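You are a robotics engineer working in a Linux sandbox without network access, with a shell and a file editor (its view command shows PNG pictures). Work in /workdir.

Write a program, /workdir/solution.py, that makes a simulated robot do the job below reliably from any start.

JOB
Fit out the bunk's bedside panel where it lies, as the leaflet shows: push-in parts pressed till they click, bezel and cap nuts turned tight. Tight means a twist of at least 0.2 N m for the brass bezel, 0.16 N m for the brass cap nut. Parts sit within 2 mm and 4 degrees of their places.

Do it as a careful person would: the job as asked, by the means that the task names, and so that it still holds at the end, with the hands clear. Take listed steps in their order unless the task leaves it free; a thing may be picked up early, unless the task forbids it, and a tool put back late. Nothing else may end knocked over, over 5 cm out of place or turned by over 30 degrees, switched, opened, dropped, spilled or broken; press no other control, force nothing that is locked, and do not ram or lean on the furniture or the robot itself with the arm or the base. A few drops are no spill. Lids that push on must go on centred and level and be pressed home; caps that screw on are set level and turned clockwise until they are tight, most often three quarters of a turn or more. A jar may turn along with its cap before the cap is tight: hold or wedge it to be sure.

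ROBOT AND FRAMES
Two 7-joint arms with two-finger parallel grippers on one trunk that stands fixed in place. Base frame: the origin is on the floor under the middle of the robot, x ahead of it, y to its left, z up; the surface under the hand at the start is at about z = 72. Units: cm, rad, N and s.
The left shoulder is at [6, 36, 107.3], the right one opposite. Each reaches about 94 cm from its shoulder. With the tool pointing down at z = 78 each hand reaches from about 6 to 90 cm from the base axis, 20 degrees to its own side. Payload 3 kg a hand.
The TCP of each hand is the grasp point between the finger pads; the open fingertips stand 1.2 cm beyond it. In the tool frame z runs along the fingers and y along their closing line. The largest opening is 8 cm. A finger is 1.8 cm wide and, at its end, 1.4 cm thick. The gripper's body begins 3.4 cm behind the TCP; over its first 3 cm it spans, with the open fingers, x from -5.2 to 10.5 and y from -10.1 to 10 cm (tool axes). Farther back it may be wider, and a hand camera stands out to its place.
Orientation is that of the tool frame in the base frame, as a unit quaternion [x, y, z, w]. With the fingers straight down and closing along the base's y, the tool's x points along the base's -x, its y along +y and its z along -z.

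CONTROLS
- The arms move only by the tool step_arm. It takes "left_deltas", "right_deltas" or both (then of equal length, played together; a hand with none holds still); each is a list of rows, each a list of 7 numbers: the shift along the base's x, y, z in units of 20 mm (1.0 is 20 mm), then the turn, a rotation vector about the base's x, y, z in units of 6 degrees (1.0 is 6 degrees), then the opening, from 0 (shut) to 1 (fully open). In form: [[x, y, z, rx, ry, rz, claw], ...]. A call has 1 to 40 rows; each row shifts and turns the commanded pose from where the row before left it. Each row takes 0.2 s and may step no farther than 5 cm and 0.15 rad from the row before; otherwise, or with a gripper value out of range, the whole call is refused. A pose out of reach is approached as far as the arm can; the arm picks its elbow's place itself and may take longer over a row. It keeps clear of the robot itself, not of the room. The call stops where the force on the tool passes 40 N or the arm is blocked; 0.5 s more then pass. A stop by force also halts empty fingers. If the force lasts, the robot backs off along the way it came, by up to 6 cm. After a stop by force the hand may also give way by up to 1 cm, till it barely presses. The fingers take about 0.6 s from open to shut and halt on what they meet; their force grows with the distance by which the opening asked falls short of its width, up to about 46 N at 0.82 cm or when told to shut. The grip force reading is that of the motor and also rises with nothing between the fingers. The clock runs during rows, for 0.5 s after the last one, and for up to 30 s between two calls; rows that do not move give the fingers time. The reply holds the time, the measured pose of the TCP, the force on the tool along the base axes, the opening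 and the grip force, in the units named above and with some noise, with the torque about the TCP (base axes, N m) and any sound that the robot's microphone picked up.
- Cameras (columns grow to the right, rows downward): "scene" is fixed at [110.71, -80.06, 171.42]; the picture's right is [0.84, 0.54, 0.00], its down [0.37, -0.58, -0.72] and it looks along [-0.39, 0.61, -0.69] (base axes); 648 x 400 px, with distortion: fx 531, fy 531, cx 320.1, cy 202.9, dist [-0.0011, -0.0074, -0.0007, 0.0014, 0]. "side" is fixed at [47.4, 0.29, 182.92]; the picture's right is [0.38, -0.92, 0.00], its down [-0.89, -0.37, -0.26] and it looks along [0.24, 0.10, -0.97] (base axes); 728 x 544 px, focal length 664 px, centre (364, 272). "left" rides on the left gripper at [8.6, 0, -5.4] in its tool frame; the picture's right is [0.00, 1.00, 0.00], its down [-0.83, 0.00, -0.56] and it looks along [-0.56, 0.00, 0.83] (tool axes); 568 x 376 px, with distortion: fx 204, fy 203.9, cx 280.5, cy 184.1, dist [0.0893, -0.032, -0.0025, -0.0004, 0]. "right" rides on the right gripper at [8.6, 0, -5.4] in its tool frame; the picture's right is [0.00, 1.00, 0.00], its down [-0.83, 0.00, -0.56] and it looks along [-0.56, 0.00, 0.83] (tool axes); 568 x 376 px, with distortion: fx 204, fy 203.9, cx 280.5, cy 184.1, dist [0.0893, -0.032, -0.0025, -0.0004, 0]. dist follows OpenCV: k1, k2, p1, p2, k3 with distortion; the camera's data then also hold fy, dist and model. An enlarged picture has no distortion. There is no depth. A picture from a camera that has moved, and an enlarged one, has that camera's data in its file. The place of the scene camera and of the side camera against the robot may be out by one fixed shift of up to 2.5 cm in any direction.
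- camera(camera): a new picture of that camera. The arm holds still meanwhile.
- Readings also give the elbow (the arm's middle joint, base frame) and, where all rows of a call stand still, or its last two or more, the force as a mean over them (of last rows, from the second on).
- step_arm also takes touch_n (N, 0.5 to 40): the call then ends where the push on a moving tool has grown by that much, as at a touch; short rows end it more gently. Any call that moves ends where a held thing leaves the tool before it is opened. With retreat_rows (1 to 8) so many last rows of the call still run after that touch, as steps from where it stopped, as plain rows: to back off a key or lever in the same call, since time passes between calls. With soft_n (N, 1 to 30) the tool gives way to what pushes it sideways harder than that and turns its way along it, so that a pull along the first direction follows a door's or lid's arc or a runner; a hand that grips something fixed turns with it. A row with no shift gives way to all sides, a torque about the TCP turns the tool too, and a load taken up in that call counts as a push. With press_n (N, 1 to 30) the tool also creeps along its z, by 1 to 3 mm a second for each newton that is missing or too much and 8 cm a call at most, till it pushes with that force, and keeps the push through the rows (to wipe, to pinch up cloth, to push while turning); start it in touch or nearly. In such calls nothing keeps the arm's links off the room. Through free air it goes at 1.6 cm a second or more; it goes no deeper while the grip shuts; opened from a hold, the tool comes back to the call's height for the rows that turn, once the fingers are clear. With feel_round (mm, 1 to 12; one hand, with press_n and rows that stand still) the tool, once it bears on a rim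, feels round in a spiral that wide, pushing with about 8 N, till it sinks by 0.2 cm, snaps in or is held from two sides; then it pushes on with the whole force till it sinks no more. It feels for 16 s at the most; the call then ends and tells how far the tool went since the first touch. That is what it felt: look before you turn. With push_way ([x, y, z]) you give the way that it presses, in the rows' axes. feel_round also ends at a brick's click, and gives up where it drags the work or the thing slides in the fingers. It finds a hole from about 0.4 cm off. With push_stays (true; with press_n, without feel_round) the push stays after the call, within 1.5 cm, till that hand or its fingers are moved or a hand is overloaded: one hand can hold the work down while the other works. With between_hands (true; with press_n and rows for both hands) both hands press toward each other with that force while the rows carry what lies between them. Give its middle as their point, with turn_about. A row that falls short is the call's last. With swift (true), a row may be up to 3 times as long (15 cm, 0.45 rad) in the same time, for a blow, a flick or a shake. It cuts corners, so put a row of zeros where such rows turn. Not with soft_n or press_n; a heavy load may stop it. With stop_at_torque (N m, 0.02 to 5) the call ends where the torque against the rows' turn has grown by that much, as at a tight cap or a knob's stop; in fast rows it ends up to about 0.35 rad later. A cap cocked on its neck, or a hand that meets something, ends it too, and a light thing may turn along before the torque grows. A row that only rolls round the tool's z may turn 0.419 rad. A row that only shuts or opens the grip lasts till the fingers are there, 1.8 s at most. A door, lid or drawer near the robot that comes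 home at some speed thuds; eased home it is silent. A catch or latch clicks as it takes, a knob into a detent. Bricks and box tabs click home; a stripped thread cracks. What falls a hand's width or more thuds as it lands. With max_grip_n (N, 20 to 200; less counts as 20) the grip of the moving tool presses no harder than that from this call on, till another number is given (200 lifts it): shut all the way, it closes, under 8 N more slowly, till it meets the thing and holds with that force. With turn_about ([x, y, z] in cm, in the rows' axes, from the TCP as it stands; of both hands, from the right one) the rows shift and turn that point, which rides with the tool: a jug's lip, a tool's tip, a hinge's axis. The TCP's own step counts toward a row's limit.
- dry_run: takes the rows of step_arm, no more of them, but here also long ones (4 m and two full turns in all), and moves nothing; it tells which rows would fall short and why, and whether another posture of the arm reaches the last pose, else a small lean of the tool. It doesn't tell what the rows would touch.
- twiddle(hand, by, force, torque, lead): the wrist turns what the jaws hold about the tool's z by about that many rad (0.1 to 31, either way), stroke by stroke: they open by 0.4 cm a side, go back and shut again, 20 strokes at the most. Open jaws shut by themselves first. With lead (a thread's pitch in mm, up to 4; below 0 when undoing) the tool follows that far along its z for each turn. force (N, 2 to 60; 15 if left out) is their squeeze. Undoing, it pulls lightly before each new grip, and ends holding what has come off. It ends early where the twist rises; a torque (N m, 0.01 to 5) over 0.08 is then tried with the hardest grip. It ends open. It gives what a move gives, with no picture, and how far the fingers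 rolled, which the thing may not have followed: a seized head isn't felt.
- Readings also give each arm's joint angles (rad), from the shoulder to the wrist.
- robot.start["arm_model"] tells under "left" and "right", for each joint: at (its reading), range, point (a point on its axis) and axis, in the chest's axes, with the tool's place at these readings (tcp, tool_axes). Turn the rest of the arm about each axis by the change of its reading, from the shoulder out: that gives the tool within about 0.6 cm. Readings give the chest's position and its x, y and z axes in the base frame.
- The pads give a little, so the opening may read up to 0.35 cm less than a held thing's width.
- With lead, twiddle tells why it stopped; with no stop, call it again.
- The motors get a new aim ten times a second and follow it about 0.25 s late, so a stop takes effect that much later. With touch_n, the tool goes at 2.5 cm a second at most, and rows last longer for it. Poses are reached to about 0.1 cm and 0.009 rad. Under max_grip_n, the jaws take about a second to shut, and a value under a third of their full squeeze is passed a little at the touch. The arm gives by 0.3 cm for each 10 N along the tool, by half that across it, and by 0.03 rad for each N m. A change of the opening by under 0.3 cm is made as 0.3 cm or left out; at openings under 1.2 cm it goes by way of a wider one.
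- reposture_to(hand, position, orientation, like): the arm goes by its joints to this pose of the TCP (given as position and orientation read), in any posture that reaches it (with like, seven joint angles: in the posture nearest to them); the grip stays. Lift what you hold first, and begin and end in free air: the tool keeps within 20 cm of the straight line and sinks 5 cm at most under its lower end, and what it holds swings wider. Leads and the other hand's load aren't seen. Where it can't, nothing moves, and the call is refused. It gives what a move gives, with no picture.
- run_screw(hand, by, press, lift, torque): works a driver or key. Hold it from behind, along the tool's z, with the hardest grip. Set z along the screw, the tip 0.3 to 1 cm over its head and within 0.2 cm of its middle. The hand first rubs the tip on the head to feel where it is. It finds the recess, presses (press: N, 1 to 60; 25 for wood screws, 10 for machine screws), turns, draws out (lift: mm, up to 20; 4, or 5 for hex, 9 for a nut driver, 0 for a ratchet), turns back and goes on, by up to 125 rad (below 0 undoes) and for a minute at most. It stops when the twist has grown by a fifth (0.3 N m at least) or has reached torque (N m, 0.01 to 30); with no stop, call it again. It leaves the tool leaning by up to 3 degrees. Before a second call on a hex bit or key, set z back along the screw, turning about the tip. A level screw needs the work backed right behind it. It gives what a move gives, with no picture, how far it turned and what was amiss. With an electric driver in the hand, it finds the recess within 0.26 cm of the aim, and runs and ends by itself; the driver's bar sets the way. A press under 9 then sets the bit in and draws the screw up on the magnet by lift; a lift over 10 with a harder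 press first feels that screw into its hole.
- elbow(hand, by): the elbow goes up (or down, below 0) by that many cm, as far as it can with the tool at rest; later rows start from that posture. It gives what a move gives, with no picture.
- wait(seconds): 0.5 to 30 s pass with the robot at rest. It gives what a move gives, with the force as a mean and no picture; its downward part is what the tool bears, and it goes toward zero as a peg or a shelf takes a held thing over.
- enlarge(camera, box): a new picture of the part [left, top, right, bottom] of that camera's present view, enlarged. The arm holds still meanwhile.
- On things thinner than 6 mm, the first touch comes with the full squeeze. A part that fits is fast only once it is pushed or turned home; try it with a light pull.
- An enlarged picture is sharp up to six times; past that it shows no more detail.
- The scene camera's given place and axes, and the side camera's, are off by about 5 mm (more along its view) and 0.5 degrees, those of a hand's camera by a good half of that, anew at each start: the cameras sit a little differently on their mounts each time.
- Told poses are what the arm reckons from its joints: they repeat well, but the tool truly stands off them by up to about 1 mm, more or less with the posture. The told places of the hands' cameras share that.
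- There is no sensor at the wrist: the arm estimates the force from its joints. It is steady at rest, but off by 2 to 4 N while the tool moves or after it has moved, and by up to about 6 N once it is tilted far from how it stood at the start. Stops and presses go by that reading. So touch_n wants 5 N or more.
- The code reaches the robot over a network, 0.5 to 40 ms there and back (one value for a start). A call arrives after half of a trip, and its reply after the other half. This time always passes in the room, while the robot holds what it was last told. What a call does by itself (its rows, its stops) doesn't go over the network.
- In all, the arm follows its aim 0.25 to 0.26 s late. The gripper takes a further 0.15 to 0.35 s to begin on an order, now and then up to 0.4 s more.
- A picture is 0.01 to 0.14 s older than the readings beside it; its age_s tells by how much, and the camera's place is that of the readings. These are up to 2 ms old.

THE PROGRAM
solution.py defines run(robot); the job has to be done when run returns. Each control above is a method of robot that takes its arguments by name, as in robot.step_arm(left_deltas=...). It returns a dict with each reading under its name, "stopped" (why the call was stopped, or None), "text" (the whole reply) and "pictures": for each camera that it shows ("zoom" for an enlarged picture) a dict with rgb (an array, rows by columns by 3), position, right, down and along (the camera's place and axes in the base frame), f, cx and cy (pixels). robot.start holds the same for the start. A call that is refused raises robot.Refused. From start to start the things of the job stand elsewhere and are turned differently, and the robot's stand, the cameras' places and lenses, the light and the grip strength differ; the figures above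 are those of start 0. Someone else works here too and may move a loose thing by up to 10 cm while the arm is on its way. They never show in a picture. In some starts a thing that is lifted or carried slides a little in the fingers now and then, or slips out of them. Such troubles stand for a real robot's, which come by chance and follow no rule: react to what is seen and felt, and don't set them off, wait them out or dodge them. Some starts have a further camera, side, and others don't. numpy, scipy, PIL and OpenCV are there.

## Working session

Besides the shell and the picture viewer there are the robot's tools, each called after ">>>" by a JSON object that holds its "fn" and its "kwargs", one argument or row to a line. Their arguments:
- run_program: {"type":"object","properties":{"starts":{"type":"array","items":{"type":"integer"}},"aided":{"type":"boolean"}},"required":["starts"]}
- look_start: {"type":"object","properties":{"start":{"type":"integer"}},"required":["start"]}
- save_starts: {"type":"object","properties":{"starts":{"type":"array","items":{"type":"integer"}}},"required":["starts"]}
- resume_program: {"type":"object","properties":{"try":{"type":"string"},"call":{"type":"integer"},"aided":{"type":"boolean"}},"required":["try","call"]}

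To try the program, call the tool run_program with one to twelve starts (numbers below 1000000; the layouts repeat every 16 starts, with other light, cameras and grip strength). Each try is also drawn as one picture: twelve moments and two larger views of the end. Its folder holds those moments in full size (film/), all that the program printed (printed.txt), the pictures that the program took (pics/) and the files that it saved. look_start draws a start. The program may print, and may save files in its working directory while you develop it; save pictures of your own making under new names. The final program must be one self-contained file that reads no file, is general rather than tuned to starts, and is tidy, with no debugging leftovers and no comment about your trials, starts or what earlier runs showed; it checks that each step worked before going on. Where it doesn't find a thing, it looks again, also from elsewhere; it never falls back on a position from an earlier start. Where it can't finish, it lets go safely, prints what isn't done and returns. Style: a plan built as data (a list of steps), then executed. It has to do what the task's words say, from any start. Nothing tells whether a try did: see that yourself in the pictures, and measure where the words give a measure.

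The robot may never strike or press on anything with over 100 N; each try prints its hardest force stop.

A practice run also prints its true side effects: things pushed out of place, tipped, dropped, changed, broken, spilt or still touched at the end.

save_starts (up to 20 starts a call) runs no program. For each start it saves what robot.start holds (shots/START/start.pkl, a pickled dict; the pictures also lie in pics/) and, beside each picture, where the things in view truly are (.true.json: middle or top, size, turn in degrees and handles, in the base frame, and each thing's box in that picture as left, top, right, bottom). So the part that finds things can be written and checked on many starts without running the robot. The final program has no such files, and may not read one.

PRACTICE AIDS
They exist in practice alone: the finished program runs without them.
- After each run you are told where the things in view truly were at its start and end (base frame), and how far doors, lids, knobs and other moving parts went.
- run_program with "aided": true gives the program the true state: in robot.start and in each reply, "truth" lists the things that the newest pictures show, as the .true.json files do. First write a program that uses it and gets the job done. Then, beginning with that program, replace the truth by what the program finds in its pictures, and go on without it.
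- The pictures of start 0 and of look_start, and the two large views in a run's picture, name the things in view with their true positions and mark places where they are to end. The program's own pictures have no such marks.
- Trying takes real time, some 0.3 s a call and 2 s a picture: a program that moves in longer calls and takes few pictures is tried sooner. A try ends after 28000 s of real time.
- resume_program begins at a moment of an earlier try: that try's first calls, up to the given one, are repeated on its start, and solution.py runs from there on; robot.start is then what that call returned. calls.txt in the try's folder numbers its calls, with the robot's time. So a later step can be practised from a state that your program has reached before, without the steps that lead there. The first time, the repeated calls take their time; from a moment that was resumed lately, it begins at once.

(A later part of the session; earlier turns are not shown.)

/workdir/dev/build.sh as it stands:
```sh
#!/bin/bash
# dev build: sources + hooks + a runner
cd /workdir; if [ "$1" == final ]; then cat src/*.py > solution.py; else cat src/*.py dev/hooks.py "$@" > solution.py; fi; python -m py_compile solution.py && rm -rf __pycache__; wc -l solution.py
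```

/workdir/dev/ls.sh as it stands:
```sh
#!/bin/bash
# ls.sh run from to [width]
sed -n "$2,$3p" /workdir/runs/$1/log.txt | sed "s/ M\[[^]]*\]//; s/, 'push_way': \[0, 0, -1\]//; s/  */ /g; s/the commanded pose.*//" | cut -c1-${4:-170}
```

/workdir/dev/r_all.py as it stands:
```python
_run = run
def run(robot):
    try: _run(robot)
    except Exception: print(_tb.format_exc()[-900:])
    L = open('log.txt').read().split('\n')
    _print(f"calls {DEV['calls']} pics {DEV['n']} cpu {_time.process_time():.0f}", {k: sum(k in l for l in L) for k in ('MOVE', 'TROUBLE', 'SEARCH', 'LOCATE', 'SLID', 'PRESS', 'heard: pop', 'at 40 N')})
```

>>> {"fn": "resume_program", "kwargs": {
  "try": "040_start110",
  "call": 623
}}

```text
start 110: the program ran to its end; ended at 2496 s after 75 calls; force stops 0; side effects: none; picture: runs/043_start110/film.png
truly, at the start (base frame, cm): opal lens middle [92.6, 30.5, 72.6], turned -50.0 degrees; ledge board middle [83.4, 28.5, 74.9], turned -90.0 degrees; book bar middle [57.2, 1.7, 72.5], turned -97.0 degrees; light can middle [64.8, 21.2, 73.9], turned 124.0 degrees; lamp module middle [66.6, 31.2, 73.4], turned -135.0 degrees; brass bezel middle [58.1, 37.3, 73.5], turned 127.0 degrees; mounting frame middle [58.6, -28.7, 73.7], turned -60.0 degrees; rocker insert middle [55.4, -40.4, 72.8], turned 168.0 degrees; charging insert middle [87.1, -16.0, 73.0], turned 68.0 degrees; dimmer insert middle [63.3, -43.5, 73.2], turned -10.0 degrees; switch cover middle [71.4, -32.5, 72.6], turned -101.0 degrees; dimmer knob middle [82.0, -44.3, 72.8], turned 138.0 degrees; left ledge bracket middle [75.9, 33.5, 76.7], turned -90.0 degrees; brass cap nut middle [67.4, -49.3, 72.9], turned -171.0 degrees; right ledge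 bracket middle [75.9, 23.5, 76.7], turned -90.0 degrees; brass cap nut middle [59.2, -54.8, 72.9], turned -140.0 degrees
truly, at the end (base frame, cm): opal lens middle [77.0, 7.1, 77.4], turned -25.0 degrees; ledge board middle [63.3, 1.5, 77.6], turned -90.0 degrees; book bar middle [67.3, 1.5, 80.6], turned -90.0 degrees; brass bezel middle [77.0, 7.1, 76.9], turned 19.0 degrees; rocker insert middle [77.5, -9.5, 75.4], turned -90.0 degrees; charging insert middle [77.5, -12.3, 75.4], turned -90.0 degrees; dimmer insert middle [77.5, -15.4, 75.9], turned -90.0 degrees; switch cover middle [77.5, -12.5, 75.7], turned -90.0 degrees; dimmer knob middle [77.5, -15.4, 77.6], turned 109.0 degrees; left ledge bracket middle [65.3, 11.5, 78.0], turned -90.0 degrees; brass cap nut middle [67.3, 11.5, 82.0], turned 173.0 degrees; right ledge bracket middle [65.3, -8.5, 78.0], turned -90.0 degrees; brass cap nut middle [67.3, -8.5, 82.0], turned 144.0 degrees; turned peg middle [71.4, -41.8, 73.0], turned -36.0 degrees; turned peg middle [78.0, -50.9, 73.0], turned -52.0 degrees; bedside panel middle [72.0, -3.5, 74.1], turned -90.0 degrees
Traceback (most recent call last):
  File "solution.py", line 2473, in run
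    try: _run(robot)
         ~~~~^^^^^^^
  File "solution.py", line 2470, in run
    b.tighten(arm, move, tool); b.stand_back()
    ~~~~~~~~~^^^^^^^^^^^^^^^^^
  File "solution.py", line 2172, in tighten
    raise DeadEnd(f"the {part.name} does not screw down tight")
<run_path>.DeadEnd: the brass cap nut does not screw down tight

calls 668 pics 139 cpu 7 {'MOVE': 0, 'TROUBLE': 0, 'SEARCH': 0, 'LOCATE': 0, 'SLID': 0, 'PRESS': 0, 'heard: pop': 0, 'at 40 N': 0}
```

```bash
cd /workdir && dev/ls.sh 043_start110 1 40 230 | grep -v "^ fit"
```

```text
 #594 1553s r wait0 {'seconds': 0.5} -> [67.26 -8.48 83.27] y-131.3 t-0.2 r0.4 w2.32 F[-0.4 -0.1 -0.9] 
 #595 1590s r twid0 {'hand': 'right', 'by': 31, 'force': 20, 'torque': 0.24, 'lead': np.float64(1.0)} -> [67.26 -8.48 83.27] y-131.4 t-0.2 r0.4 w2.37 F[-0.4 0. -1. ] fingers rolled: 0.035|strokes: 5|stopped: the arm has no room fo
 let go at [-4.81 -4.93 6. ] tilt0.0
 #596 1592s r step3 -> [67.26 -8.48 83.27] y-131.4 t-0.2 r0.4 w3.47 F[-0.4 0. -1. ] 
 #597 1592s r step2 -> [67.25 -8.53 85.38] y-131.4 t-0.2 r0.4 w3.47 F[-0.6 -0.9 -0.7] 
 #598 1594s r step8 -> [67.22 -8.45 94.4 ] y-131.4 t-0.2 r0.4 w3.47 F[ 0.5 0.3 -0.1] right hand out of reach, approached as far as the arm can: row 6 (row 6: joint 7 at its end (1 is at the shoulder); short by 1.8 cm and 0.0 rad)
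 #599 1599s r repo0 {'hand': 'right', 'position': [56.0, -62.0, 98.0], 'orientation': [-0.2588190451025207, 0.9659258262890682, 0.0, 0.0], 'like': [-0.48, 0.17, 0, 2.1, 0, 0.86, -1.0]} -> [ 55.99 -62.07 97.98] y29.9 t-0.1 r0.1 w3.
 #600 1604s r step21 -> [67.19 -8.44 85.46] y90.0 t-0.1 r-0.2 w3.47 F[-1.6 -0.5 -1.5] 
 #601 1605s r step2 -> [67.23 -8.45 83.28] y90.0 t-0.0 r0.2 w3.47 F[-1.3 -0.5 -1.2] 
 #602 1644s r twid0 {'hand': 'right', 'by': 31, 'force': 20, 'torque': 0.24, 'lead': np.float64(1.0)} -> [67.24 -8.49 83.31] y70.2 t0.1 r0.3 w3.74 F[-1. 0.2 -1.2] fingers rolled: 3.386|strokes: 5|stopped: the twist at the wrist ro
 let go at [-4.81 -4.93 6. ] tilt0.0
 #603 1645s r step3 -> [67.24 -8.49 83.31] y70.2 t0.1 r0.3 w3.44 F[-0.9 0.3 -1.1] 
 #604 1646s r step2 -> [67.22 -8.55 85.41] y70.2 t0.1 r0.3 w3.44 F[ 0.2 0.7 -1.6] 
 #605 1646s r step2 -> [67.21 -8.48 87.39] y70.2 t0.1 r0.3 w3.44 F[-1. 0.1 -0.5] 
 #606 1648s r step2 -> [67.22 -8.48 87.4 ] y70.2 t0.1 r0.3 w7.95 F[-1. 0.1 -0.5] 
 #607 v134 r zoom4.0 
 seated False [-4.57 -4.73 5.47] tilt1.5 []
 #608 1652s r step5 -> [67.27 -8.46 84.86] y90.3 t-0.1 r-0.2 w3.50 F[-0.7 1.1 0.5] 
 #609 1653s r step2 -> [67.27 -8.48 83.09] y89.7 t0.1 r0.2 w3.50 F[-0.1 -0.9 0.1] 
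 #610 1696s r twid0 {'hand': 'right', 'by': -7, 'force': 20, 'torque': 0.24, 'lead': np.float64(-1.0)} -> [67.2 -8.36 83.21] y147.2 t0.3 r0.2 w3.82 F[-0.9 -0.4 -1.3] fingers rolled: -6.999|strokes: 5
 #611 1765s r twid0 {'hand': 'right', 'by': 31, 'force': 20, 'torque': 0.24, 'lead': np.float64(1.0)} -> [67.25 -8.47 83.27] y-17.6 t-0.7 r-0.2 w3.86 F[-0.9 1.6 -1. ] fingers rolled: 12.601|strokes: 8
 #612 1798s r twid0 {'hand': 'right', 'by': 31, 'force': 20, 'torque': 0.24, 'lead': np.float64(1.0)} -> [67.22 -8.47 83.3 ] y-20.6 t-0.2 r0.3 w3.77 F[ 0.2 -0.4 -1.3] fingers rolled: 4.014|strokes: 3|stopped: the twist at the wris
 let go at [-4.57 -4.73 5.47] tilt1.5
 #613 1799s r step3 -> [67.22 -8.47 83.3 ] y-20.6 t-0.2 r0.3 w3.47 F[ 0.3 -0.4 -1.3] 
 #614 1800s r step2 -> [67.23 -8.48 84.92] y-20.6 t-0.1 r0.3 w3.47 F[-2.2 0.6 -1.9] 
 #615 1801s r step2 -> [67.22 -8.45 86.89] y-20.6 t-0.2 r0.3 w3.47 F[-0.3 1.4 -2.1] 
 #616 1802s r step2 -> [67.22 -8.45 86.89] y-20.6 t-0.2 r0.3 w7.99 F[-0.3 1.4 -2.1] 
 #617 v135 r zoom3.8 
 seated False [-4.46 -4.89 5.78] tilt2.5 []
 #618 1808s r step16 -> [67.21 -8.42 85.19] y89.8 t-0.2 r-0.0 w3.47 F[-1.3 1.6 0.4] 
 #619 1809s r step2 -> [67.29 -8.58 83.11] y90.2 t0.2 r-0.0 w3.47 F[-1.9 -0.1 0.3] 
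 #620 1859s r twid0 {'hand': 'right', 'by': -7, 'force': 20, 'torque': 0.24, 'lead': np.float64(-1.0)} -> [67.22 -8.45 83.25] y142.8 t-0.0 r0.1 w3.77 F[-0.2 0.8 -1.3] fingers rolled: -6.999|strokes: 6
 #621 1895s r twid0 {'hand': 'right', 'by': 31, 'force': 20, 'torque': 0.24, 'lead': np.float64(1.0)} -> [67.22 -8.53 83.27] y74.6 t-0.2 r0.1 w3.71 F[-1.5 0.5 -0.6] fingers rolled: 4.259|strokes: 5|stopped: the twist at the wrist 
 let go at [-4.46 -4.89 5.78] tilt2.5
```

```bash
cd /workdir && dev/build.sh final && cp solution.py keep/final_b.py && dev/build.sh dev/r_all.py
```

```text
2351 solution.py
2467 solution.py
```

>>> {"fn": "run_program", "kwargs": {
  "starts": [110,112,113,114,115,118,121,124,126,127,129,131]
}}

```text
start 110: the program ran to its end; ended at 1685 s after 727 calls; force stops 0; side effects: none; picture: runs/044_start110/film.png
truly, at the start (base frame, cm): opal lens middle [92.6, 30.5, 72.6], turned -50.0 degrees; ledge board middle [83.4, 28.5, 74.9], turned -90.0 degrees; book bar middle [57.2, 1.7, 72.5], turned -97.0 degrees; light can middle [64.8, 21.2, 73.9], turned 124.0 degrees; lamp module middle [66.6, 31.2, 73.4], turned -135.0 degrees; brass bezel middle [58.1, 37.3, 73.5], turned 127.0 degrees; mounting frame middle [58.6, -28.7, 73.7], turned -60.0 degrees; rocker insert middle [55.4, -40.4, 72.8], turned 168.0 degrees; charging insert middle [87.1, -16.0, 73.0], turned 68.0 degrees; dimmer insert middle [63.3, -43.5, 73.2], turned -10.0 degrees; switch cover middle [71.4, -32.5, 72.6], turned -101.0 degrees; dimmer knob middle [82.0, -44.3, 72.8], turned 138.0 degrees; left ledge bracket middle [75.9, 33.5, 76.7], turned -90.0 degrees; brass cap nut middle [67.4, -49.3, 72.9], turned -171.0 degrees;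 right ledge bracket middle [75.9, 23.5, 76.7], turned -90.0 degrees; brass cap nut middle [59.2, -54.8, 72.9], turned -140.0 degrees
truly, at the end (base frame, cm): opal lens middle [76.9, 7.0, 77.4], turned 174.0 degrees; ledge board middle [63.1, 1.6, 77.6], turned -90.0 degrees; book bar middle [67.1, 1.5, 80.6], turned -90.0 degrees; light can middle [76.9, 6.9, 74.6], turned 145.0 degrees; lamp module middle [76.9, 6.9, 76.1], turned -135.0 degrees; brass bezel middle [76.9, 6.9, 76.9], turned 178.0 degrees; mounting frame middle [77.4, -12.6, 74.2], turned -90.0 degrees; rocker insert middle [77.4, -9.6, 75.4], turned -90.0 degrees; charging insert middle [77.4, -12.4, 75.4], turned -90.0 degrees; dimmer insert middle [77.4, -15.5, 75.9], turned -90.0 degrees; switch cover middle [77.4, -12.6, 75.7], turned -90.0 degrees; dimmer knob middle [77.4, -15.5, 77.6], turned 92.0 degrees; left ledge bracket middle [65.2, 11.4, 78.0], turned -90.0 degrees; brass cap nut middle [67.2, 11.4, 82.0], turned 153.0 degrees; right ledge bracket middle [65.2, -8.6, 78.0], turned -90.0 degrees; brass cap nut middle [67.2, -8.6, 82.0], turned 158.0 degrees
The panel is fitted out.
calls 727 pics 167 cpu 226 {'MOVE': 28, 'TROUBLE': 1, 'SEARCH': 0, 'LOCATE': 1, 'SLID': 1, 'PRESS': 0, 'heard: pop': 0, 'at 40 N': 0}

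start 112: the program ran to its end; ended at 1909 s after 826 calls; force stops 0; side effects: none; picture: runs/044_start112/film.png
truly, at the start (base frame, cm): opal lens middle [58.6, 42.6, 72.6], turned -104.0 degrees; ledge board middle [83.4, 38.5, 74.9], turned -90.0 degrees; book bar middle [56.7, 7.1, 72.5], turned 81.0 degrees; light can middle [67.7, 53.1, 73.9], turned -85.0 degrees; lamp module middle [90.2, 36.6, 73.4], turned 118.0 degrees; brass bezel middle [58.5, 33.9, 73.5], turned -46.0 degrees; mounting frame middle [63.4, -19.8, 73.7], turned 95.0 degrees; rocker insert middle [88.7, -9.1, 72.8], turned 8.0 degrees; charging insert middle [56.7, -28.8, 73.0], turned 135.0 degrees; dimmer insert middle [87.4, -22.7, 73.2], turned 33.0 degrees; switch cover middle [65.4, -34.6, 72.6], turned -88.0 degrees; dimmer knob middle [56.8, -36.3, 72.8], turned 116.0 degrees; left ledge bracket middle [75.9, 43.5, 76.7], turned -90.0 degrees; brass cap nut middle [85.6, -29.9, 72.9], turned 103.0 degrees; right ledge bracket middle [75.9, 33.5, 76.7], turned -90.0 degrees; brass cap nut middle [55.3, -9.9, 72.9], turned 173.0 degrees
truly, at the end (base frame, cm): opal lens middle [76.9, 16.9, 77.4], turned -179.0 degrees; ledge board middle [63.2, 11.5, 77.6], turned -90.0 degrees; book bar middle [67.2, 11.4, 80.6], turned 90.0 degrees; light can middle [76.9, 16.9, 74.6], turned -174.0 degrees; lamp module middle [76.9, 16.9, 76.1], turned 45.0 degrees; brass bezel middle [76.9, 16.9, 76.9], turned -163.0 degrees; mounting frame middle [77.4, -2.6, 74.2], turned -90.0 degrees; rocker insert middle [77.4, 0.4, 75.4], turned 90.0 degrees; charging insert middle [77.4, -2.4, 75.4], turned -90.0 degrees; dimmer insert middle [77.4, -5.5,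 75.9], turned -90.0 degrees; switch cover middle [77.4, -2.6, 75.7], turned -90.0 degrees; dimmer knob middle [77.4, -5.5, 77.6], turned -139.0 degrees; left ledge bracket middle [65.2, 21.4, 78.0], turned -90.0 degrees; brass cap nut middle [67.2, 21.4, 82.0], turned -12.0 degrees; right ledge bracket middle [65.2, 1.4, 78.0], turned -90.0 degrees; brass cap nut middle [67.2, 1.4, 82.0], turned 39.0 degrees
The panel is fitted out.
calls 826 pics 187 cpu 294 {'MOVE': 33, 'TROUBLE': 4, 'SEARCH': 0, 'LOCATE': 4, 'SLID': 1, 'PRESS': 0, 'heard: pop': 0, 'at 40 N': 0}

start 113: the program ran to its end; ended at 1839 s after 767 calls; force stops 2, the hardest at 40 N; side effects: none; picture: runs/044_start113/film.png
truly, at the start (base frame, cm): opal lens middle [58.5, 49.0, 72.6], turned -79.0 degrees; ledge board middle [83.4, 48.5, 74.9], turned -90.0 degrees; book bar middle [55.5, 16.1, 72.5], turned -84.0 degrees; light can middle [61.8, 40.4, 73.9], turned -118.0 degrees; lamp module middle [67.8, 55.6, 73.4], turned 9.0 degrees; brass bezel middle [93.2, 45.5, 73.5], turned 28.0 degrees; mounting frame middle [57.5, -14.7, 73.7], turned 84.0 degrees; rocker insert middle [65.1, -35.4, 72.8], turned 107.0 degrees; charging insert middle [73.0, -19.3, 73.0], turned 87.0 degrees; dimmer insert middle [64.4, -29.3, 73.2], turned -94.0 degrees; switch cover middle [68.6, -9.4, 72.6], turned -122.0 degrees; dimmer knob middle [64.3, -20.4, 72.8], turned 38.0 degrees; left ledge bracket middle [75.9, 53.5, 76.7], turned -90.0 degrees; brass cap nut middle [69.0, -25.6, 72.9], turned -91.0 degrees; right ledge bracket middle [75.9, 43.5, 76.7], turned -90.0 degrees; brass cap nut middle [59.7, -4.9, 72.9], turned -109.0 degrees
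truly, at the end (base frame, cm): opal lens middle [76.9, 27.1, 77.4], turned 41.0 degrees; ledge board middle [63.1, 21.6, 77.6], turned 90.0 degrees; book bar middle [67.2, 21.6, 80.6], turned -90.0 degrees; light can middle [76.9, 27.1, 74.6], turned 152.0 degrees; lamp module middle [76.9, 27.1, 76.1], turned -91.0 degrees; brass bezel middle [76.9, 27.1, 76.9], turned -177.0 degrees; mounting frame middle [77.4, 7.6, 74.2], turned -90.0 degrees; rocker insert middle [77.4, 10.6, 75.4], turned -90.0 degrees; charging insert middle [77.4, 7.8, 75.4], turned -90.0 degrees; dimmer insert middle [77.4, 4.7, 75.9], turned -90.0 degrees; switch cover middle [77.4, 7.6, 75.7], turned -90.0 degrees; dimmer knob middle [77.4, 4.7, 77.6], turned -68.0 degrees; left ledge bracket middle [65.2, 31.6, 78.0], turned -90.0 degrees; brass cap nut middle [67.2, 11.6, 82.0], turned 49.0 degrees; right ledge bracket middle [65.2, 11.6, 78.0], turned -90.0 degrees; brass cap nut middle [67.2, 31.6, 82.0], turned -124.0 degrees
The panel is fitted out.
calls 767 pics 179 cpu 291 {'MOVE': 30, 'TROUBLE': 3, 'SEARCH': 0, 'LOCATE': 4, 'SLID': 1, 'PRESS': 1, 'heard: pop': 0, 'at 40 N': 2}

start 114: the program ran to its end; ended at 2243 s after 980 calls; force stops 0; side effects: none; picture: runs/044_start114/film.png
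truly, at the start (base frame, cm): opal lens middle [65.9, 32.0, 72.6], turned -111.0 degrees; ledge board middle [83.4, 38.5, 74.9], turned -90.0 degrees; book bar middle [55.2, -0.7, 72.5], turned -90.0 degrees; light can middle [58.0, 34.0, 73.9], turned 3.0 degrees; lamp module middle [76.4, 53.9, 73.4], turned 16.0 degrees; brass bezel middle [62.2, 45.8, 73.5], turned 13.0 degrees; mounting frame middle [56.0, -24.7, 73.7], turned -80.0 degrees; rocker insert middle [87.9, -18.1, 72.8], turned 126.0 degrees; charging insert middle [57.7, -14.7, 73.0], turned 178.0 degrees; dimmer insert middle [87.8, -6.0, 73.2], turned 156.0 degrees; switch cover middle [65.1, -23.6, 72.6], turned -83.0 degrees; dimmer knob middle [87.6, -32.1, 72.8], turned 90.0 degrees; left ledge bracket middle [75.9, 43.5, 76.7], turned -90.0 degrees; brass cap nut middle [87.7, -38.0, 72.9], turned 88.0 degrees; right ledge bracket middle [75.9, 33.5, 76.7], turned -90.0 degrees; brass cap nut middle [77.1, -33.1, 72.9], turned 178.0 degrees
truly, at the end (base frame, cm): opal lens middle [76.9, 17.1, 77.4], turned 142.0 degrees; ledge board middle [63.2, 11.4, 77.6], turned -90.0 degrees; book bar middle [67.2, 11.5, 80.6], turned -90.0 degrees; light can middle [76.9, 17.1, 74.6], turned 37.0 degrees; lamp module middle [76.9, 17.1, 76.1], turned 2.0 degrees; brass bezel middle [76.9, 17.1, 76.9], turned -126.0 degrees; mounting frame middle [77.5, -2.4, 74.2], turned -90.0 degrees; rocker insert middle [77.5, 0.6, 75.4], turned -90.0 degrees; charging insert middle [77.5, -2.2, 75.4], turned -90.0 degrees; dimmer insert middle [77.5, -5.3, 75.9], turned -90.0 degrees; switch cover middle [77.5, -2.4, 75.7], turned -90.0 degrees; dimmer knob middle [77.5, -5.3, 77.6], turned 107.0 degrees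; left ledge bracket middle [65.2, 21.5, 78.0], turned -90.0 degrees; brass cap nut middle [67.2, 1.6, 82.0], turned 78.0 degrees; right ledge bracket middle [65.2, 1.5, 78.0], turned -90.0 degrees; brass cap nut middle [67.2, 21.5, 82.0], turned 90.0 degrees
The panel is fitted out.
calls 980 pics 221 cpu 375 {'MOVE': 40, 'TROUBLE': 4, 'SEARCH': 1, 'LOCATE': 6, 'SLID': 2, 'PRESS': 2, 'heard: pop': 1, 'at 40 N': 0}

start 115: the program ran to its end; ended at 2215 s after 887 calls; force stops 2, the hardest at 40 N; side effects: none; picture: runs/044_start115/film.png
truly, at the start (base frame, cm): opal lens middle [56.2, 27.2, 72.6], turned 78.0 degrees; ledge board middle [83.4, 23.5, 74.9], turned -90.0 degrees; book bar middle [54.8, -14.4, 72.5], turned 79.0 degrees; light can middle [57.8, 15.5, 73.9], turned -173.0 degrees; lamp module middle [66.1, 30.7, 73.4], turned -17.0 degrees; brass bezel middle [67.3, 22.8, 73.5], turned -81.0 degrees; mounting frame middle [65.9, -60.9, 73.7], turned -1.0 degrees; rocker insert middle [92.7, -45.9, 72.8], turned -9.0 degrees; charging insert middle [85.2, -48.8, 73.0], turned -100.0 degrees; dimmer insert middle [88.2, -35.2, 73.2], turned -159.0 degrees; switch cover middle [63.3, -36.9, 72.6], turned -87.0 degrees; dimmer knob middle [87.5, -43.2, 72.8], turned -88.0 degrees; left ledge bracket middle [75.9, 28.5, 76.7], turned -90.0 degrees; brass cap nut middle [59.3, -49.0, 72.9], turned -91.0 degrees; right ledge bracket middle [75.9, 18.5, 76.7], turned -90.0 degrees; brass cap nut middle [54.3, -33.8, 72.9], turned 109.0 degrees
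truly, at the end (base frame, cm): opal lens middle [76.8, 2.0, 77.4], turned -162.0 degrees; ledge board middle [63.2, -3.3, 77.6], turned -90.0 degrees; book bar middle [67.2, -3.5, 80.6], turned 90.0 degrees; light can middle [76.9, 2.0, 74.6], turned -98.0 degrees; lamp module middle [76.9, 2.0, 76.1], turned 46.0 degrees; brass bezel middle [76.9, 2.0, 76.9], turned 177.0 degrees; mounting frame middle [77.4, -17.5, 74.2], turned -90.0 degrees; rocker insert middle [77.4, -14.5, 75.4], turned -90.0 degrees; charging insert middle [77.4, -17.3, 75.4], turned -90.0 degrees; dimmer insert middle [77.4, -20.4, 75.9], turned -90.0 degrees; switch cover middle [77.4, -17.5, 75.7], turned -90.0 degrees; dimmer knob middle [77.4, -20.4, 77.6], turned -118.0 degrees; left ledge bracket middle [65.2, 6.5, 78.0], turned -90.0 degrees; brass cap nut middle [67.2, 6.5, 82.0], turned -83.0 degrees; right ledge bracket middle [65.2, -13.5, 78.0], turned -90.0 degrees; brass cap nut middle [67.2, -13.5, 82.0], turned -154.0 degrees
The panel is fitted out.
calls 887 pics 214 cpu 581 {'MOVE': 35, 'TROUBLE': 6, 'SEARCH': 0, 'LOCATE': 7, 'SLID': 3, 'PRESS': 1, 'heard: pop': 1, 'at 40 N': 2}

start 118: the program ran to its end; ended at 1779 s after 747 calls; force stops 0; side effects: none; picture: runs/044_start118/film.png
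truly, at the start (base frame, cm): opal lens middle [64.3, 16.3, 72.6], turned 153.0 degrees; ledge board middle [83.4, 18.5, 74.9], turned -90.0 degrees; book bar middle [55.2, -10.4, 72.5], turned -86.0 degrees; light can middle [54.2, 8.3, 73.9], turned -56.0 degrees; lamp module middle [65.6, 29.3, 73.4], turned -40.0 degrees; brass bezel middle [57.7, 27.6, 73.5], turned -98.0 degrees; mounting frame middle [63.1, -41.9, 73.7], turned -68.0 degrees; rocker insert middle [89.5, -56.0, 72.8], turned -111.0 degrees; charging insert middle [56.0, -42.2, 73.0], turned 77.0 degrees; dimmer insert middle [86.6, -25.6, 73.2], turned 62.0 degrees; switch cover middle [72.7, -43.8, 72.6], turned -100.0 degrees; dimmer knob middle [56.3, -49.0, 72.8], turned -178.0 degrees; left ledge bracket middle [75.9, 23.5, 76.7], turned -90.0 degrees; brass cap nut middle [89.0, -41.0, 72.9], turned -131.0 degrees; right ledge bracket middle [75.9, 13.5, 76.7], turned -90.0 degrees; brass cap nut middle [60.8, -66.4, 72.9], turned -38.0 degrees
truly, at the end (base frame, cm): opal lens middle [76.9, -3.0, 77.4], turned -112.0 degrees; ledge board middle [63.2, -8.5, 77.6], turned -90.0 degrees; book bar middle [67.1, -8.5, 80.6], turned -90.0 degrees; light can middle [76.9, -3.0, 74.6], turned 86.0 degrees; lamp module middle [76.9, -3.0, 76.1], turned 132.0 degrees; brass bezel middle [76.9, -3.0, 76.9], turned -23.0 degrees; mounting frame middle [77.4, -22.5, 74.2], turned -90.0 degrees; rocker insert middle [77.4, -19.5, 75.4], turned -90.0 degrees; charging insert middle [77.4, -22.3, 75.4], turned -90.0 degrees; dimmer insert middle [77.4, -25.4, 75.9], turned -90.0 degrees; switch cover middle [77.4, -22.5, 75.7], turned -90.0 degrees; dimmer knob middle [77.4, -25.4, 77.6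], turned -163.0 degrees; left ledge bracket middle [65.2, 1.5, 78.0], turned -90.0 degrees; brass cap nut middle [67.2, -18.5, 82.0], turned -125.0 degrees; right ledge bracket middle [65.2, -18.5, 78.0], turned -90.0 degrees; brass cap nut middle [67.2, 1.5, 82.0], turned 12.0 degrees
The panel is fitted out.
calls 747 pics 166 cpu 219 {'MOVE': 29, 'TROUBLE': 0, 'SEARCH': 0, 'LOCATE': 0, 'SLID': 1, 'PRESS': 2, 'heard: pop': 1, 'at 40 N': 0}

start 121: the program ran to its end; ended at 1677 s after 721 calls; force stops 0; side effects: none; picture: runs/044_start121/film.png
truly, at the start (base frame, cm): opal lens middle [91.7, 24.6, 72.6], turned -176.0 degrees; ledge board middle [83.4, 23.5, 74.9], turned -90.0 degrees; book bar middle [55.1, -6.4, 72.5], turned -102.0 degrees; light can middle [78.7, 40.5, 73.9], turned -103.0 degrees; lamp module middle [62.1, 27.1, 73.4], turned 116.0 degrees; brass bezel middle [65.0, 36.9, 73.5], turned -101.0 degrees; mounting frame middle [56.6, -35.1, 73.7], turned -91.0 degrees; rocker insert middle [75.9, -60.5, 72.8], turned -18.0 degrees; charging insert middle [92.9, -36.1, 73.0], turned -144.0 degrees; dimmer insert middle [83.7, -53.4, 73.2], turned -38.0 degrees; switch cover middle [65.0, -39.5, 72.6], turned -94.0 degrees; dimmer knob middle [75.0, -50.3, 72.8], turned -61.0 degrees; left ledge bracket middle [75.9, 28.5, 76.7], turned -90.0 degrees; brass cap nut middle [73.7, -45.2, 72.9], turned -99.0 degrees; right ledge bracket middle [75.9, 18.5, 76.7], turned -90.0 degrees; brass cap nut middle [65.0, -29.9, 72.9], turned 68.0 degrees
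truly, at the end (base frame, cm): opal lens middle [77.0, 2.1, 77.5], turned 91.0 degrees; ledge board middle [63.2, -3.4, 77.6], turned -90.0 degrees; book bar middle [67.2, -3.5, 80.6], turned 90.0 degrees; light can middle [76.9, 2.0, 74.6], turned 161.0 degrees; lamp module middle [76.9, 2.0, 76.2], turned -25.0 degrees; brass bezel middle [76.9, 2.0, 76.9], turned 150.0 degrees; mounting frame middle [77.4, -17.5, 74.2], turned -90.0 degrees; rocker insert middle [77.4, -14.5, 75.4], turned -90.0 degrees; charging insert middle [77.4, -17.3, 75.4], turned -90.0 degrees; dimmer insert middle [77.4, -20.4, 75.9], turned -90.0 degrees; switch cover middle [77.4, -17.5, 75.7], turned -90.0 degrees; dimmer knob middle [77.4, -20.4, 77.6], turned 44.0 degrees; left ledge bracket middle [65.2, 6.5, 78.0], turned -90.0 degrees; brass cap nut middle [67.2, 6.5, 82.0], turned 12.0 degrees; right ledge bracket middle [65.2, -13.5, 78.0], turned -90.0 degrees; brass cap nut middle [67.2, -13.5, 82.0], turned 161.0 degrees
The panel is fitted out.
calls 721 pics 157 cpu 227 {'MOVE': 28, 'TROUBLE': 0, 'SEARCH': 0, 'LOCATE': 0, 'SLID': 0, 'PRESS': 0, 'heard: pop': 1, 'at 40 N': 0}

start 124: the program ran to its end; ended at 1586 s after 701 calls; force stops 0; side effects: none; picture: runs/044_start124/film.png
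truly, at the start (base frame, cm): opal lens middle [78.8, 44.6, 72.6], turned 3.0 degrees; ledge board middle [83.4, 28.5, 74.9], turned -90.0 degrees; book bar middle [56.8, 8.0, 72.5], turned -87.0 degrees; light can middle [62.5, 26.9, 73.9], turned -85.0 degrees; lamp module middle [58.7, 38.7, 73.4], turned -78.0 degrees; brass bezel middle [67.1, 42.9, 73.5], turned -180.0 degrees; mounting frame middle [60.3, -31.3, 73.7], turned -79.0 degrees; rocker insert middle [66.0, -50.9, 72.8], turned 55.0 degrees; charging insert middle [88.5, -45.8, 73.0], turned 96.0 degrees; dimmer insert middle [74.6, -53.4, 73.2], turned 40.0 degrees; switch cover middle [64.5, -43.2, 72.6], turned 14.0 degrees; dimmer knob middle [54.3, -25.5, 72.8], turned -5.0 degrees; left ledge bracket middle [75.9, 33.5, 76.7], turned -90.0 degrees; brass cap nut middle [90.1, -36.6, 72.9], turned -39.0 degrees; right ledge bracket middle [75.9, 23.5, 76.7], turned -90.0 degrees; brass cap nut middle [53.9, -18.3, 72.9], turned 45.0 degrees
truly, at the end (base frame, cm): opal lens middle [76.8, 7.0, 77.4], turned -13.0 degrees; ledge board middle [63.2, 1.6, 77.6], turned -90.0 degrees; book bar middle [67.1, 1.5, 80.6], turned -90.0 degrees; light can middle [76.9, 7.0, 74.6], turned -10.0 degrees; lamp module middle [76.9, 7.0, 76.1], turned 12.0 degrees; brass bezel middle [76.9, 7.0, 76.9], turned -53.0 degrees; mounting frame middle [77.4, -12.5, 74.2], turned -90.0 degrees; rocker insert middle [77.4, -9.5, 75.4], turned -90.0 degrees; charging insert middle [77.4, -12.3, 75.4], turned -90.0 degrees; dimmer insert middle [77.4, -15.4, 75.9], turned -90.0 degrees; switch cover middle [77.4, -12.5, 75.7], turned -90.0 degrees; dimmer knob middle [77.4, -15.4, 77.6], turned 56.0 degrees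; left ledge bracket middle [65.2, 11.5, 78.0], turned -90.0 degrees; brass cap nut middle [67.2, -8.5, 82.0], turned 147.0 degrees; right ledge bracket middle [65.2, -8.5, 78.0], turned -90.0 degrees; brass cap nut middle [67.2, 11.5, 82.0], turned 37.0 degrees
The panel is fitted out.
calls 701 pics 161 cpu 231 {'MOVE': 28, 'TROUBLE': 1, 'SEARCH': 0, 'LOCATE': 1, 'SLID': 0, 'PRESS': 1, 'heard: pop': 0, 'at 40 N': 0}

start 126: the program ran to its end; ended at 1689 s after 714 calls; force stops 0; side effects: none; picture: runs/044_start126/film.png
truly, at the start (base frame, cm): opal lens middle [92.6, 30.5, 72.6], turned -50.0 degrees; ledge board middle [83.4, 28.5, 74.9], turned -90.0 degrees; book bar middle [57.2, 1.7, 72.5], turned -97.0 degrees; light can middle [64.8, 21.2, 73.9], turned 124.0 degrees; lamp module middle [66.6, 31.2, 73.4], turned -135.0 degrees; brass bezel middle [58.1, 37.3, 73.5], turned 127.0 degrees; mounting frame middle [58.6, -28.7, 73.7], turned -60.0 degrees; rocker insert middle [55.4, -40.4, 72.8], turned 168.0 degrees; charging insert middle [87.1, -16.0, 73.0], turned 68.0 degrees; dimmer insert middle [63.3, -43.5, 73.2], turned -10.0 degrees; switch cover middle [71.4, -32.5, 72.6], turned -101.0 degrees; dimmer knob middle [82.0, -44.3, 72.8], turned 138.0 degrees; left ledge bracket middle [75.9, 33.5, 76.7], turned -90.0 degrees; brass cap nut middle [67.4, -49.3, 72.9], turned -171.0 degrees; right ledge bracket middle [75.9, 23.5, 76.7], turned -90.0 degrees; brass cap nut middle [59.2, -54.8, 72.9], turned -140.0 degrees
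truly, at the end (base frame, cm): opal lens middle [76.9, 6.9, 77.4], turned 3.0 degrees; ledge board middle [63.2, 1.5, 77.6], turned -90.0 degrees; book bar middle [67.2, 1.5, 80.6], turned -90.0 degrees; light can middle [76.9, 6.9, 74.6], turned 12.0 degrees; lamp module middle [76.9, 6.9, 76.1], turned -112.0 degrees; brass bezel middle [76.9, 6.9, 76.9], turned 97.0 degrees; mounting frame middle [77.4, -12.6, 74.2], turned -90.0 degrees; rocker insert middle [77.4, -9.6, 75.4], turned -90.0 degrees; charging insert middle [77.4, -12.4, 75.4], turned -90.0 degrees; dimmer insert middle [77.4, -15.5, 75.9], turned -90.0 degrees; switch cover middle [77.4, -12.6, 75.7], turned -90.0 degrees; dimmer knob middle [77.4, -15.5, 77.6], turned 158.0 degrees; left ledge bracket middle [65.2, 11.4, 78.0], turned -90.0 degrees; brass cap nut middle [67.2, 11.4, 82.0], turned 40.0 degrees; right ledge bracket middle [65.2, -8.6, 78.0], turned -90.0 degrees; brass cap nut middle [67.2, -8.6, 82.0], turned -60.0 degrees
The panel is fitted out.
calls 714 pics 164 cpu 218 {'MOVE': 28, 'TROUBLE': 1, 'SEARCH': 0, 'LOCATE': 1, 'SLID': 0, 'PRESS': 0, 'heard: pop': 2, 'at 40 N': 0}

start 127: the program ran to its end; ended at 1708 s after 717 calls; force stops 0; side effects: none; picture: runs/044_start127/film.png
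truly, at the start (base frame, cm): opal lens middle [60.8, 40.8, 72.6], turned 168.0 degrees; ledge board middle [83.4, 33.5, 74.9], turned -90.0 degrees; book bar middle [56.0, -2.7, 72.5], turned -82.0 degrees; light can middle [60.4, 51.9, 73.9], turned -115.0 degrees; lamp module middle [68.0, 39.9, 73.4], turned -25.0 degrees; brass bezel middle [59.1, 29.6, 73.5], turned 32.0 degrees; mounting frame middle [57.5, -28.3, 73.7], turned -170.0 degrees; rocker insert middle [56.6, -44.7, 72.8], turned 36.0 degrees; charging insert middle [70.0, -24.5, 73.0], turned -59.0 degrees; dimmer insert middle [58.5, -39.0, 73.2], turned 179.0 degrees; switch cover middle [90.7, -28.3, 72.6], turned 104.0 degrees; dimmer knob middle [53.3, -19.1, 72.8], turned 67.0 degrees; left ledge bracket middle [75.9, 38.5, 76.7], turned -90.0 degrees; brass cap nut middle [82.3, -37.1, 72.9], turned -91.0 degrees; right ledge bracket middle [75.9, 28.5, 76.7], turned -90.0 degrees; brass cap nut middle [74.8, -49.5, 72.9], turned 152.0 degrees
truly, at the end (base frame, cm): opal lens middle [76.9, 12.0, 77.4], turned -75.0 degrees; ledge board middle [63.2, 6.6, 77.6], turned -90.0 degrees; book bar middle [67.2, 6.6, 80.6], turned -90.0 degrees; light can middle [76.9, 12.0, 74.6], turned -9.0 degrees; lamp module middle [76.9, 12.0, 76.1], turned 85.0 degrees; brass bezel middle [76.9, 12.0, 76.9], turned -135.0 degrees; mounting frame middle [77.4, -7.5, 74.2], turned -90.0 degrees; rocker insert middle [77.4, -4.5, 75.4], turned -90.0 degrees; charging insert middle [77.4, -7.3, 75.4], turned -90.0 degrees; dimmer insert middle [77.4, -10.4, 75.9], turned -90.0 degrees; switch cover middle [77.4, -7.5, 75.7], turned -90.0 degrees; dimmer knob middle [77.4, -10.4, 77.6], turned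 84.0 degrees; left ledge bracket middle [65.2, 16.5, 78.0], turned -90.0 degrees; brass cap nut middle [67.2, -3.5, 82.0], turned -25.0 degrees; right ledge bracket middle [65.2, -3.5, 78.0], turned -90.0 degrees; brass cap nut middle [67.2, 16.5, 82.0], turned 25.0 degrees
The panel is fitted out.
calls 717 pics 164 cpu 219 {'MOVE': 27, 'TROUBLE': 1, 'SEARCH': 0, 'LOCATE': 1, 'SLID': 0, 'PRESS': 1, 'heard: pop': 1, 'at 40 N': 0}

start 129: the program ran to its end; ended at 2101 s after 929 calls; force stops 0; side effects: none; picture: runs/044_start129/film.png
truly, at the start (base frame, cm): opal lens middle [58.5, 49.0, 72.6], turned -79.0 degrees; ledge board middle [83.4, 48.5, 74.9], turned -90.0 degrees; book bar middle [55.5, 16.1, 72.5], turned -84.0 degrees; light can middle [61.8, 40.4, 73.9], turned -118.0 degrees; lamp module middle [67.8, 55.6, 73.4], turned 9.0 degrees; brass bezel middle [93.2, 45.5, 73.5], turned 28.0 degrees; mounting frame middle [57.5, -14.7, 73.7], turned 84.0 degrees; rocker insert middle [65.1, -35.4, 72.8], turned 107.0 degrees; charging insert middle [73.0, -19.3, 73.0], turned 87.0 degrees; dimmer insert middle [64.4, -29.3, 73.2], turned -94.0 degrees; switch cover middle [68.6, -9.4, 72.6], turned -122.0 degrees; dimmer knob middle [64.3, -20.4, 72.8], turned 38.0 degrees; left ledge bracket middle [75.9, 53.5, 76.7], turned -90.0 degrees; brass cap nut middle [69.0, -25.6, 72.9], turned -91.0 degrees; right ledge bracket middle [75.9, 43.5, 76.7], turned -90.0 degrees; brass cap nut middle [59.7, -4.9, 72.9], turned -109.0 degrees
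truly, at the end (base frame, cm): opal lens middle [76.9, 27.0, 77.5], turned 49.0 degrees; ledge board middle [65.0, 20.3, 78.3], turned 84.0 degrees; book bar middle [55.5, 16.1, 72.5], turned -84.0 degrees; light can middle [76.9, 27.0, 74.6], turned -120.0 degrees; lamp module middle [76.9, 27.0, 76.2], turned -68.0 degrees; brass bezel middle [76.9, 27.0, 76.9], turned -123.0 degrees; mounting frame middle [77.4, 7.6, 74.2], turned -90.0 degrees; rocker insert middle [77.4, 10.6, 75.4], turned -90.0 degrees; charging insert middle [77.4, 7.8, 75.4], turned -90.0 degrees; dimmer insert middle [77.4, 4.7, 75.9], turned -90.0 degrees; switch cover middle [77.4, 7.6, 75.7], turned -90.0 degrees; dimmer knob middle [77.4, 4.7, 77.6], turned -70.0 degrees; left ledge bracket middle [65.2, 31.6, 78.0], turned -90.0 degrees; brass cap nut middle [69.0, -25.6, 72.9], turned -91.0 degrees; right ledge bracket middle [65.2, 11.6, 78.0], turned -90.0 degrees; brass cap nut middle [59.7, -4.9, 72.9], turned -109.0 degrees
Stopped, because the ledge board is nowhere to be seen. Not fitted: ledge board, book bar, brass cap nut, brass cap nut, peg, peg.
calls 929 pics 325 cpu 587 {'MOVE': 28, 'TROUBLE': 10, 'SEARCH': 10, 'LOCATE': 26, 'SLID': 2, 'PRESS': 2, 'heard: pop': 1, 'at 40 N': 0}

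start 131: the program ran to its end; ended at 850 s after 372 calls; force stops 0; side effects: none; picture: runs/044_start131/film.png
truly, at the start (base frame, cm): opal lens middle [56.2, 27.2, 72.6], turned 78.0 degrees; ledge board middle [83.4, 23.5, 74.9], turned -90.0 degrees; book bar middle [54.8, -14.4, 72.5], turned 79.0 degrees; light can middle [57.8, 15.5, 73.9], turned -173.0 degrees; lamp module middle [66.1, 30.7, 73.4], turned -17.0 degrees; brass bezel middle [67.3, 22.8, 73.5], turned -81.0 degrees; mounting frame middle [65.9, -60.9, 73.7], turned -1.0 degrees; rocker insert middle [92.7, -45.9, 72.8], turned -9.0 degrees; charging insert middle [85.2, -48.8, 73.0], turned -100.0 degrees; dimmer insert middle [88.2, -35.2, 73.2], turned -159.0 degrees; switch cover middle [63.3, -36.9, 72.6], turned -87.0 degrees; dimmer knob middle [87.5, -43.2, 72.8], turned -88.0 degrees; left ledge bracket middle [75.9, 28.5, 76.7], turned -90.0 degrees; brass cap nut middle [59.3, -49.0, 72.9], turned -91.0 degrees; right ledge bracket middle [75.9, 18.5, 76.7], turned -90.0 degrees; brass cap nut middle [54.3, -33.8, 72.9], turned 109.0 degrees
truly, at the end (base frame, cm): opal lens middle [56.2, 27.2, 72.6], turned 78.0 degrees; ledge board middle [83.4, 23.5, 74.9], turned -90.0 degrees; book bar middle [54.8, -14.4, 72.5], turned 79.0 degrees; light can middle [57.8, 15.5, 73.9], turned -173.0 degrees; lamp module middle [66.1, 30.7, 73.4], turned -17.0 degrees; brass bezel middle [67.3, 22.8, 73.5], turned -81.0 degrees; mounting frame middle [70.5, -24.7, 77.1], turned -180.0 degrees; rocker insert middle [92.7, -45.9, 72.8], turned -9.0 degrees; charging insert middle [85.2, -48.8, 73.0], turned -100.0 degrees; dimmer insert middle [88.2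, -35.2, 73.2], turned -159.0 degrees; switch cover middle [63.3, -36.9, 72.6], turned -87.0 degrees; dimmer knob middle [87.5, -43.2, 72.8], turned -88.0 degrees; left ledge bracket middle [75.9, 28.5, 76.7], turned -90.0 degrees; brass cap nut middle [59.3, -49.0, 72.9], turned -91.0 degrees; right ledge bracket middle [75.9, 18.5, 76.7], turned -90.0 degrees; brass cap nut middle [54.3, -33.8, 72.9], turned 109.0 degrees
Stopped, because the fingers met something beside the mounting frame. Not fitted: mounting frame, light can, rocker insert, charging insert, dimmer insert, lamp module, switch cover, opal lens, dimmer knob, brass bezel, left ledge bracket, right ledge bracket, ledge board, book bar, brass cap nut, brass cap nut, peg, peg.
calls 372 pics 136 cpu 312 {'MOVE': 16, 'TROUBLE': 13, 'SEARCH': 0, 'LOCATE': 12, 'SLID': 0, 'PRESS': 0, 'heard: pop': 0, 'at 40 N': 0}
```

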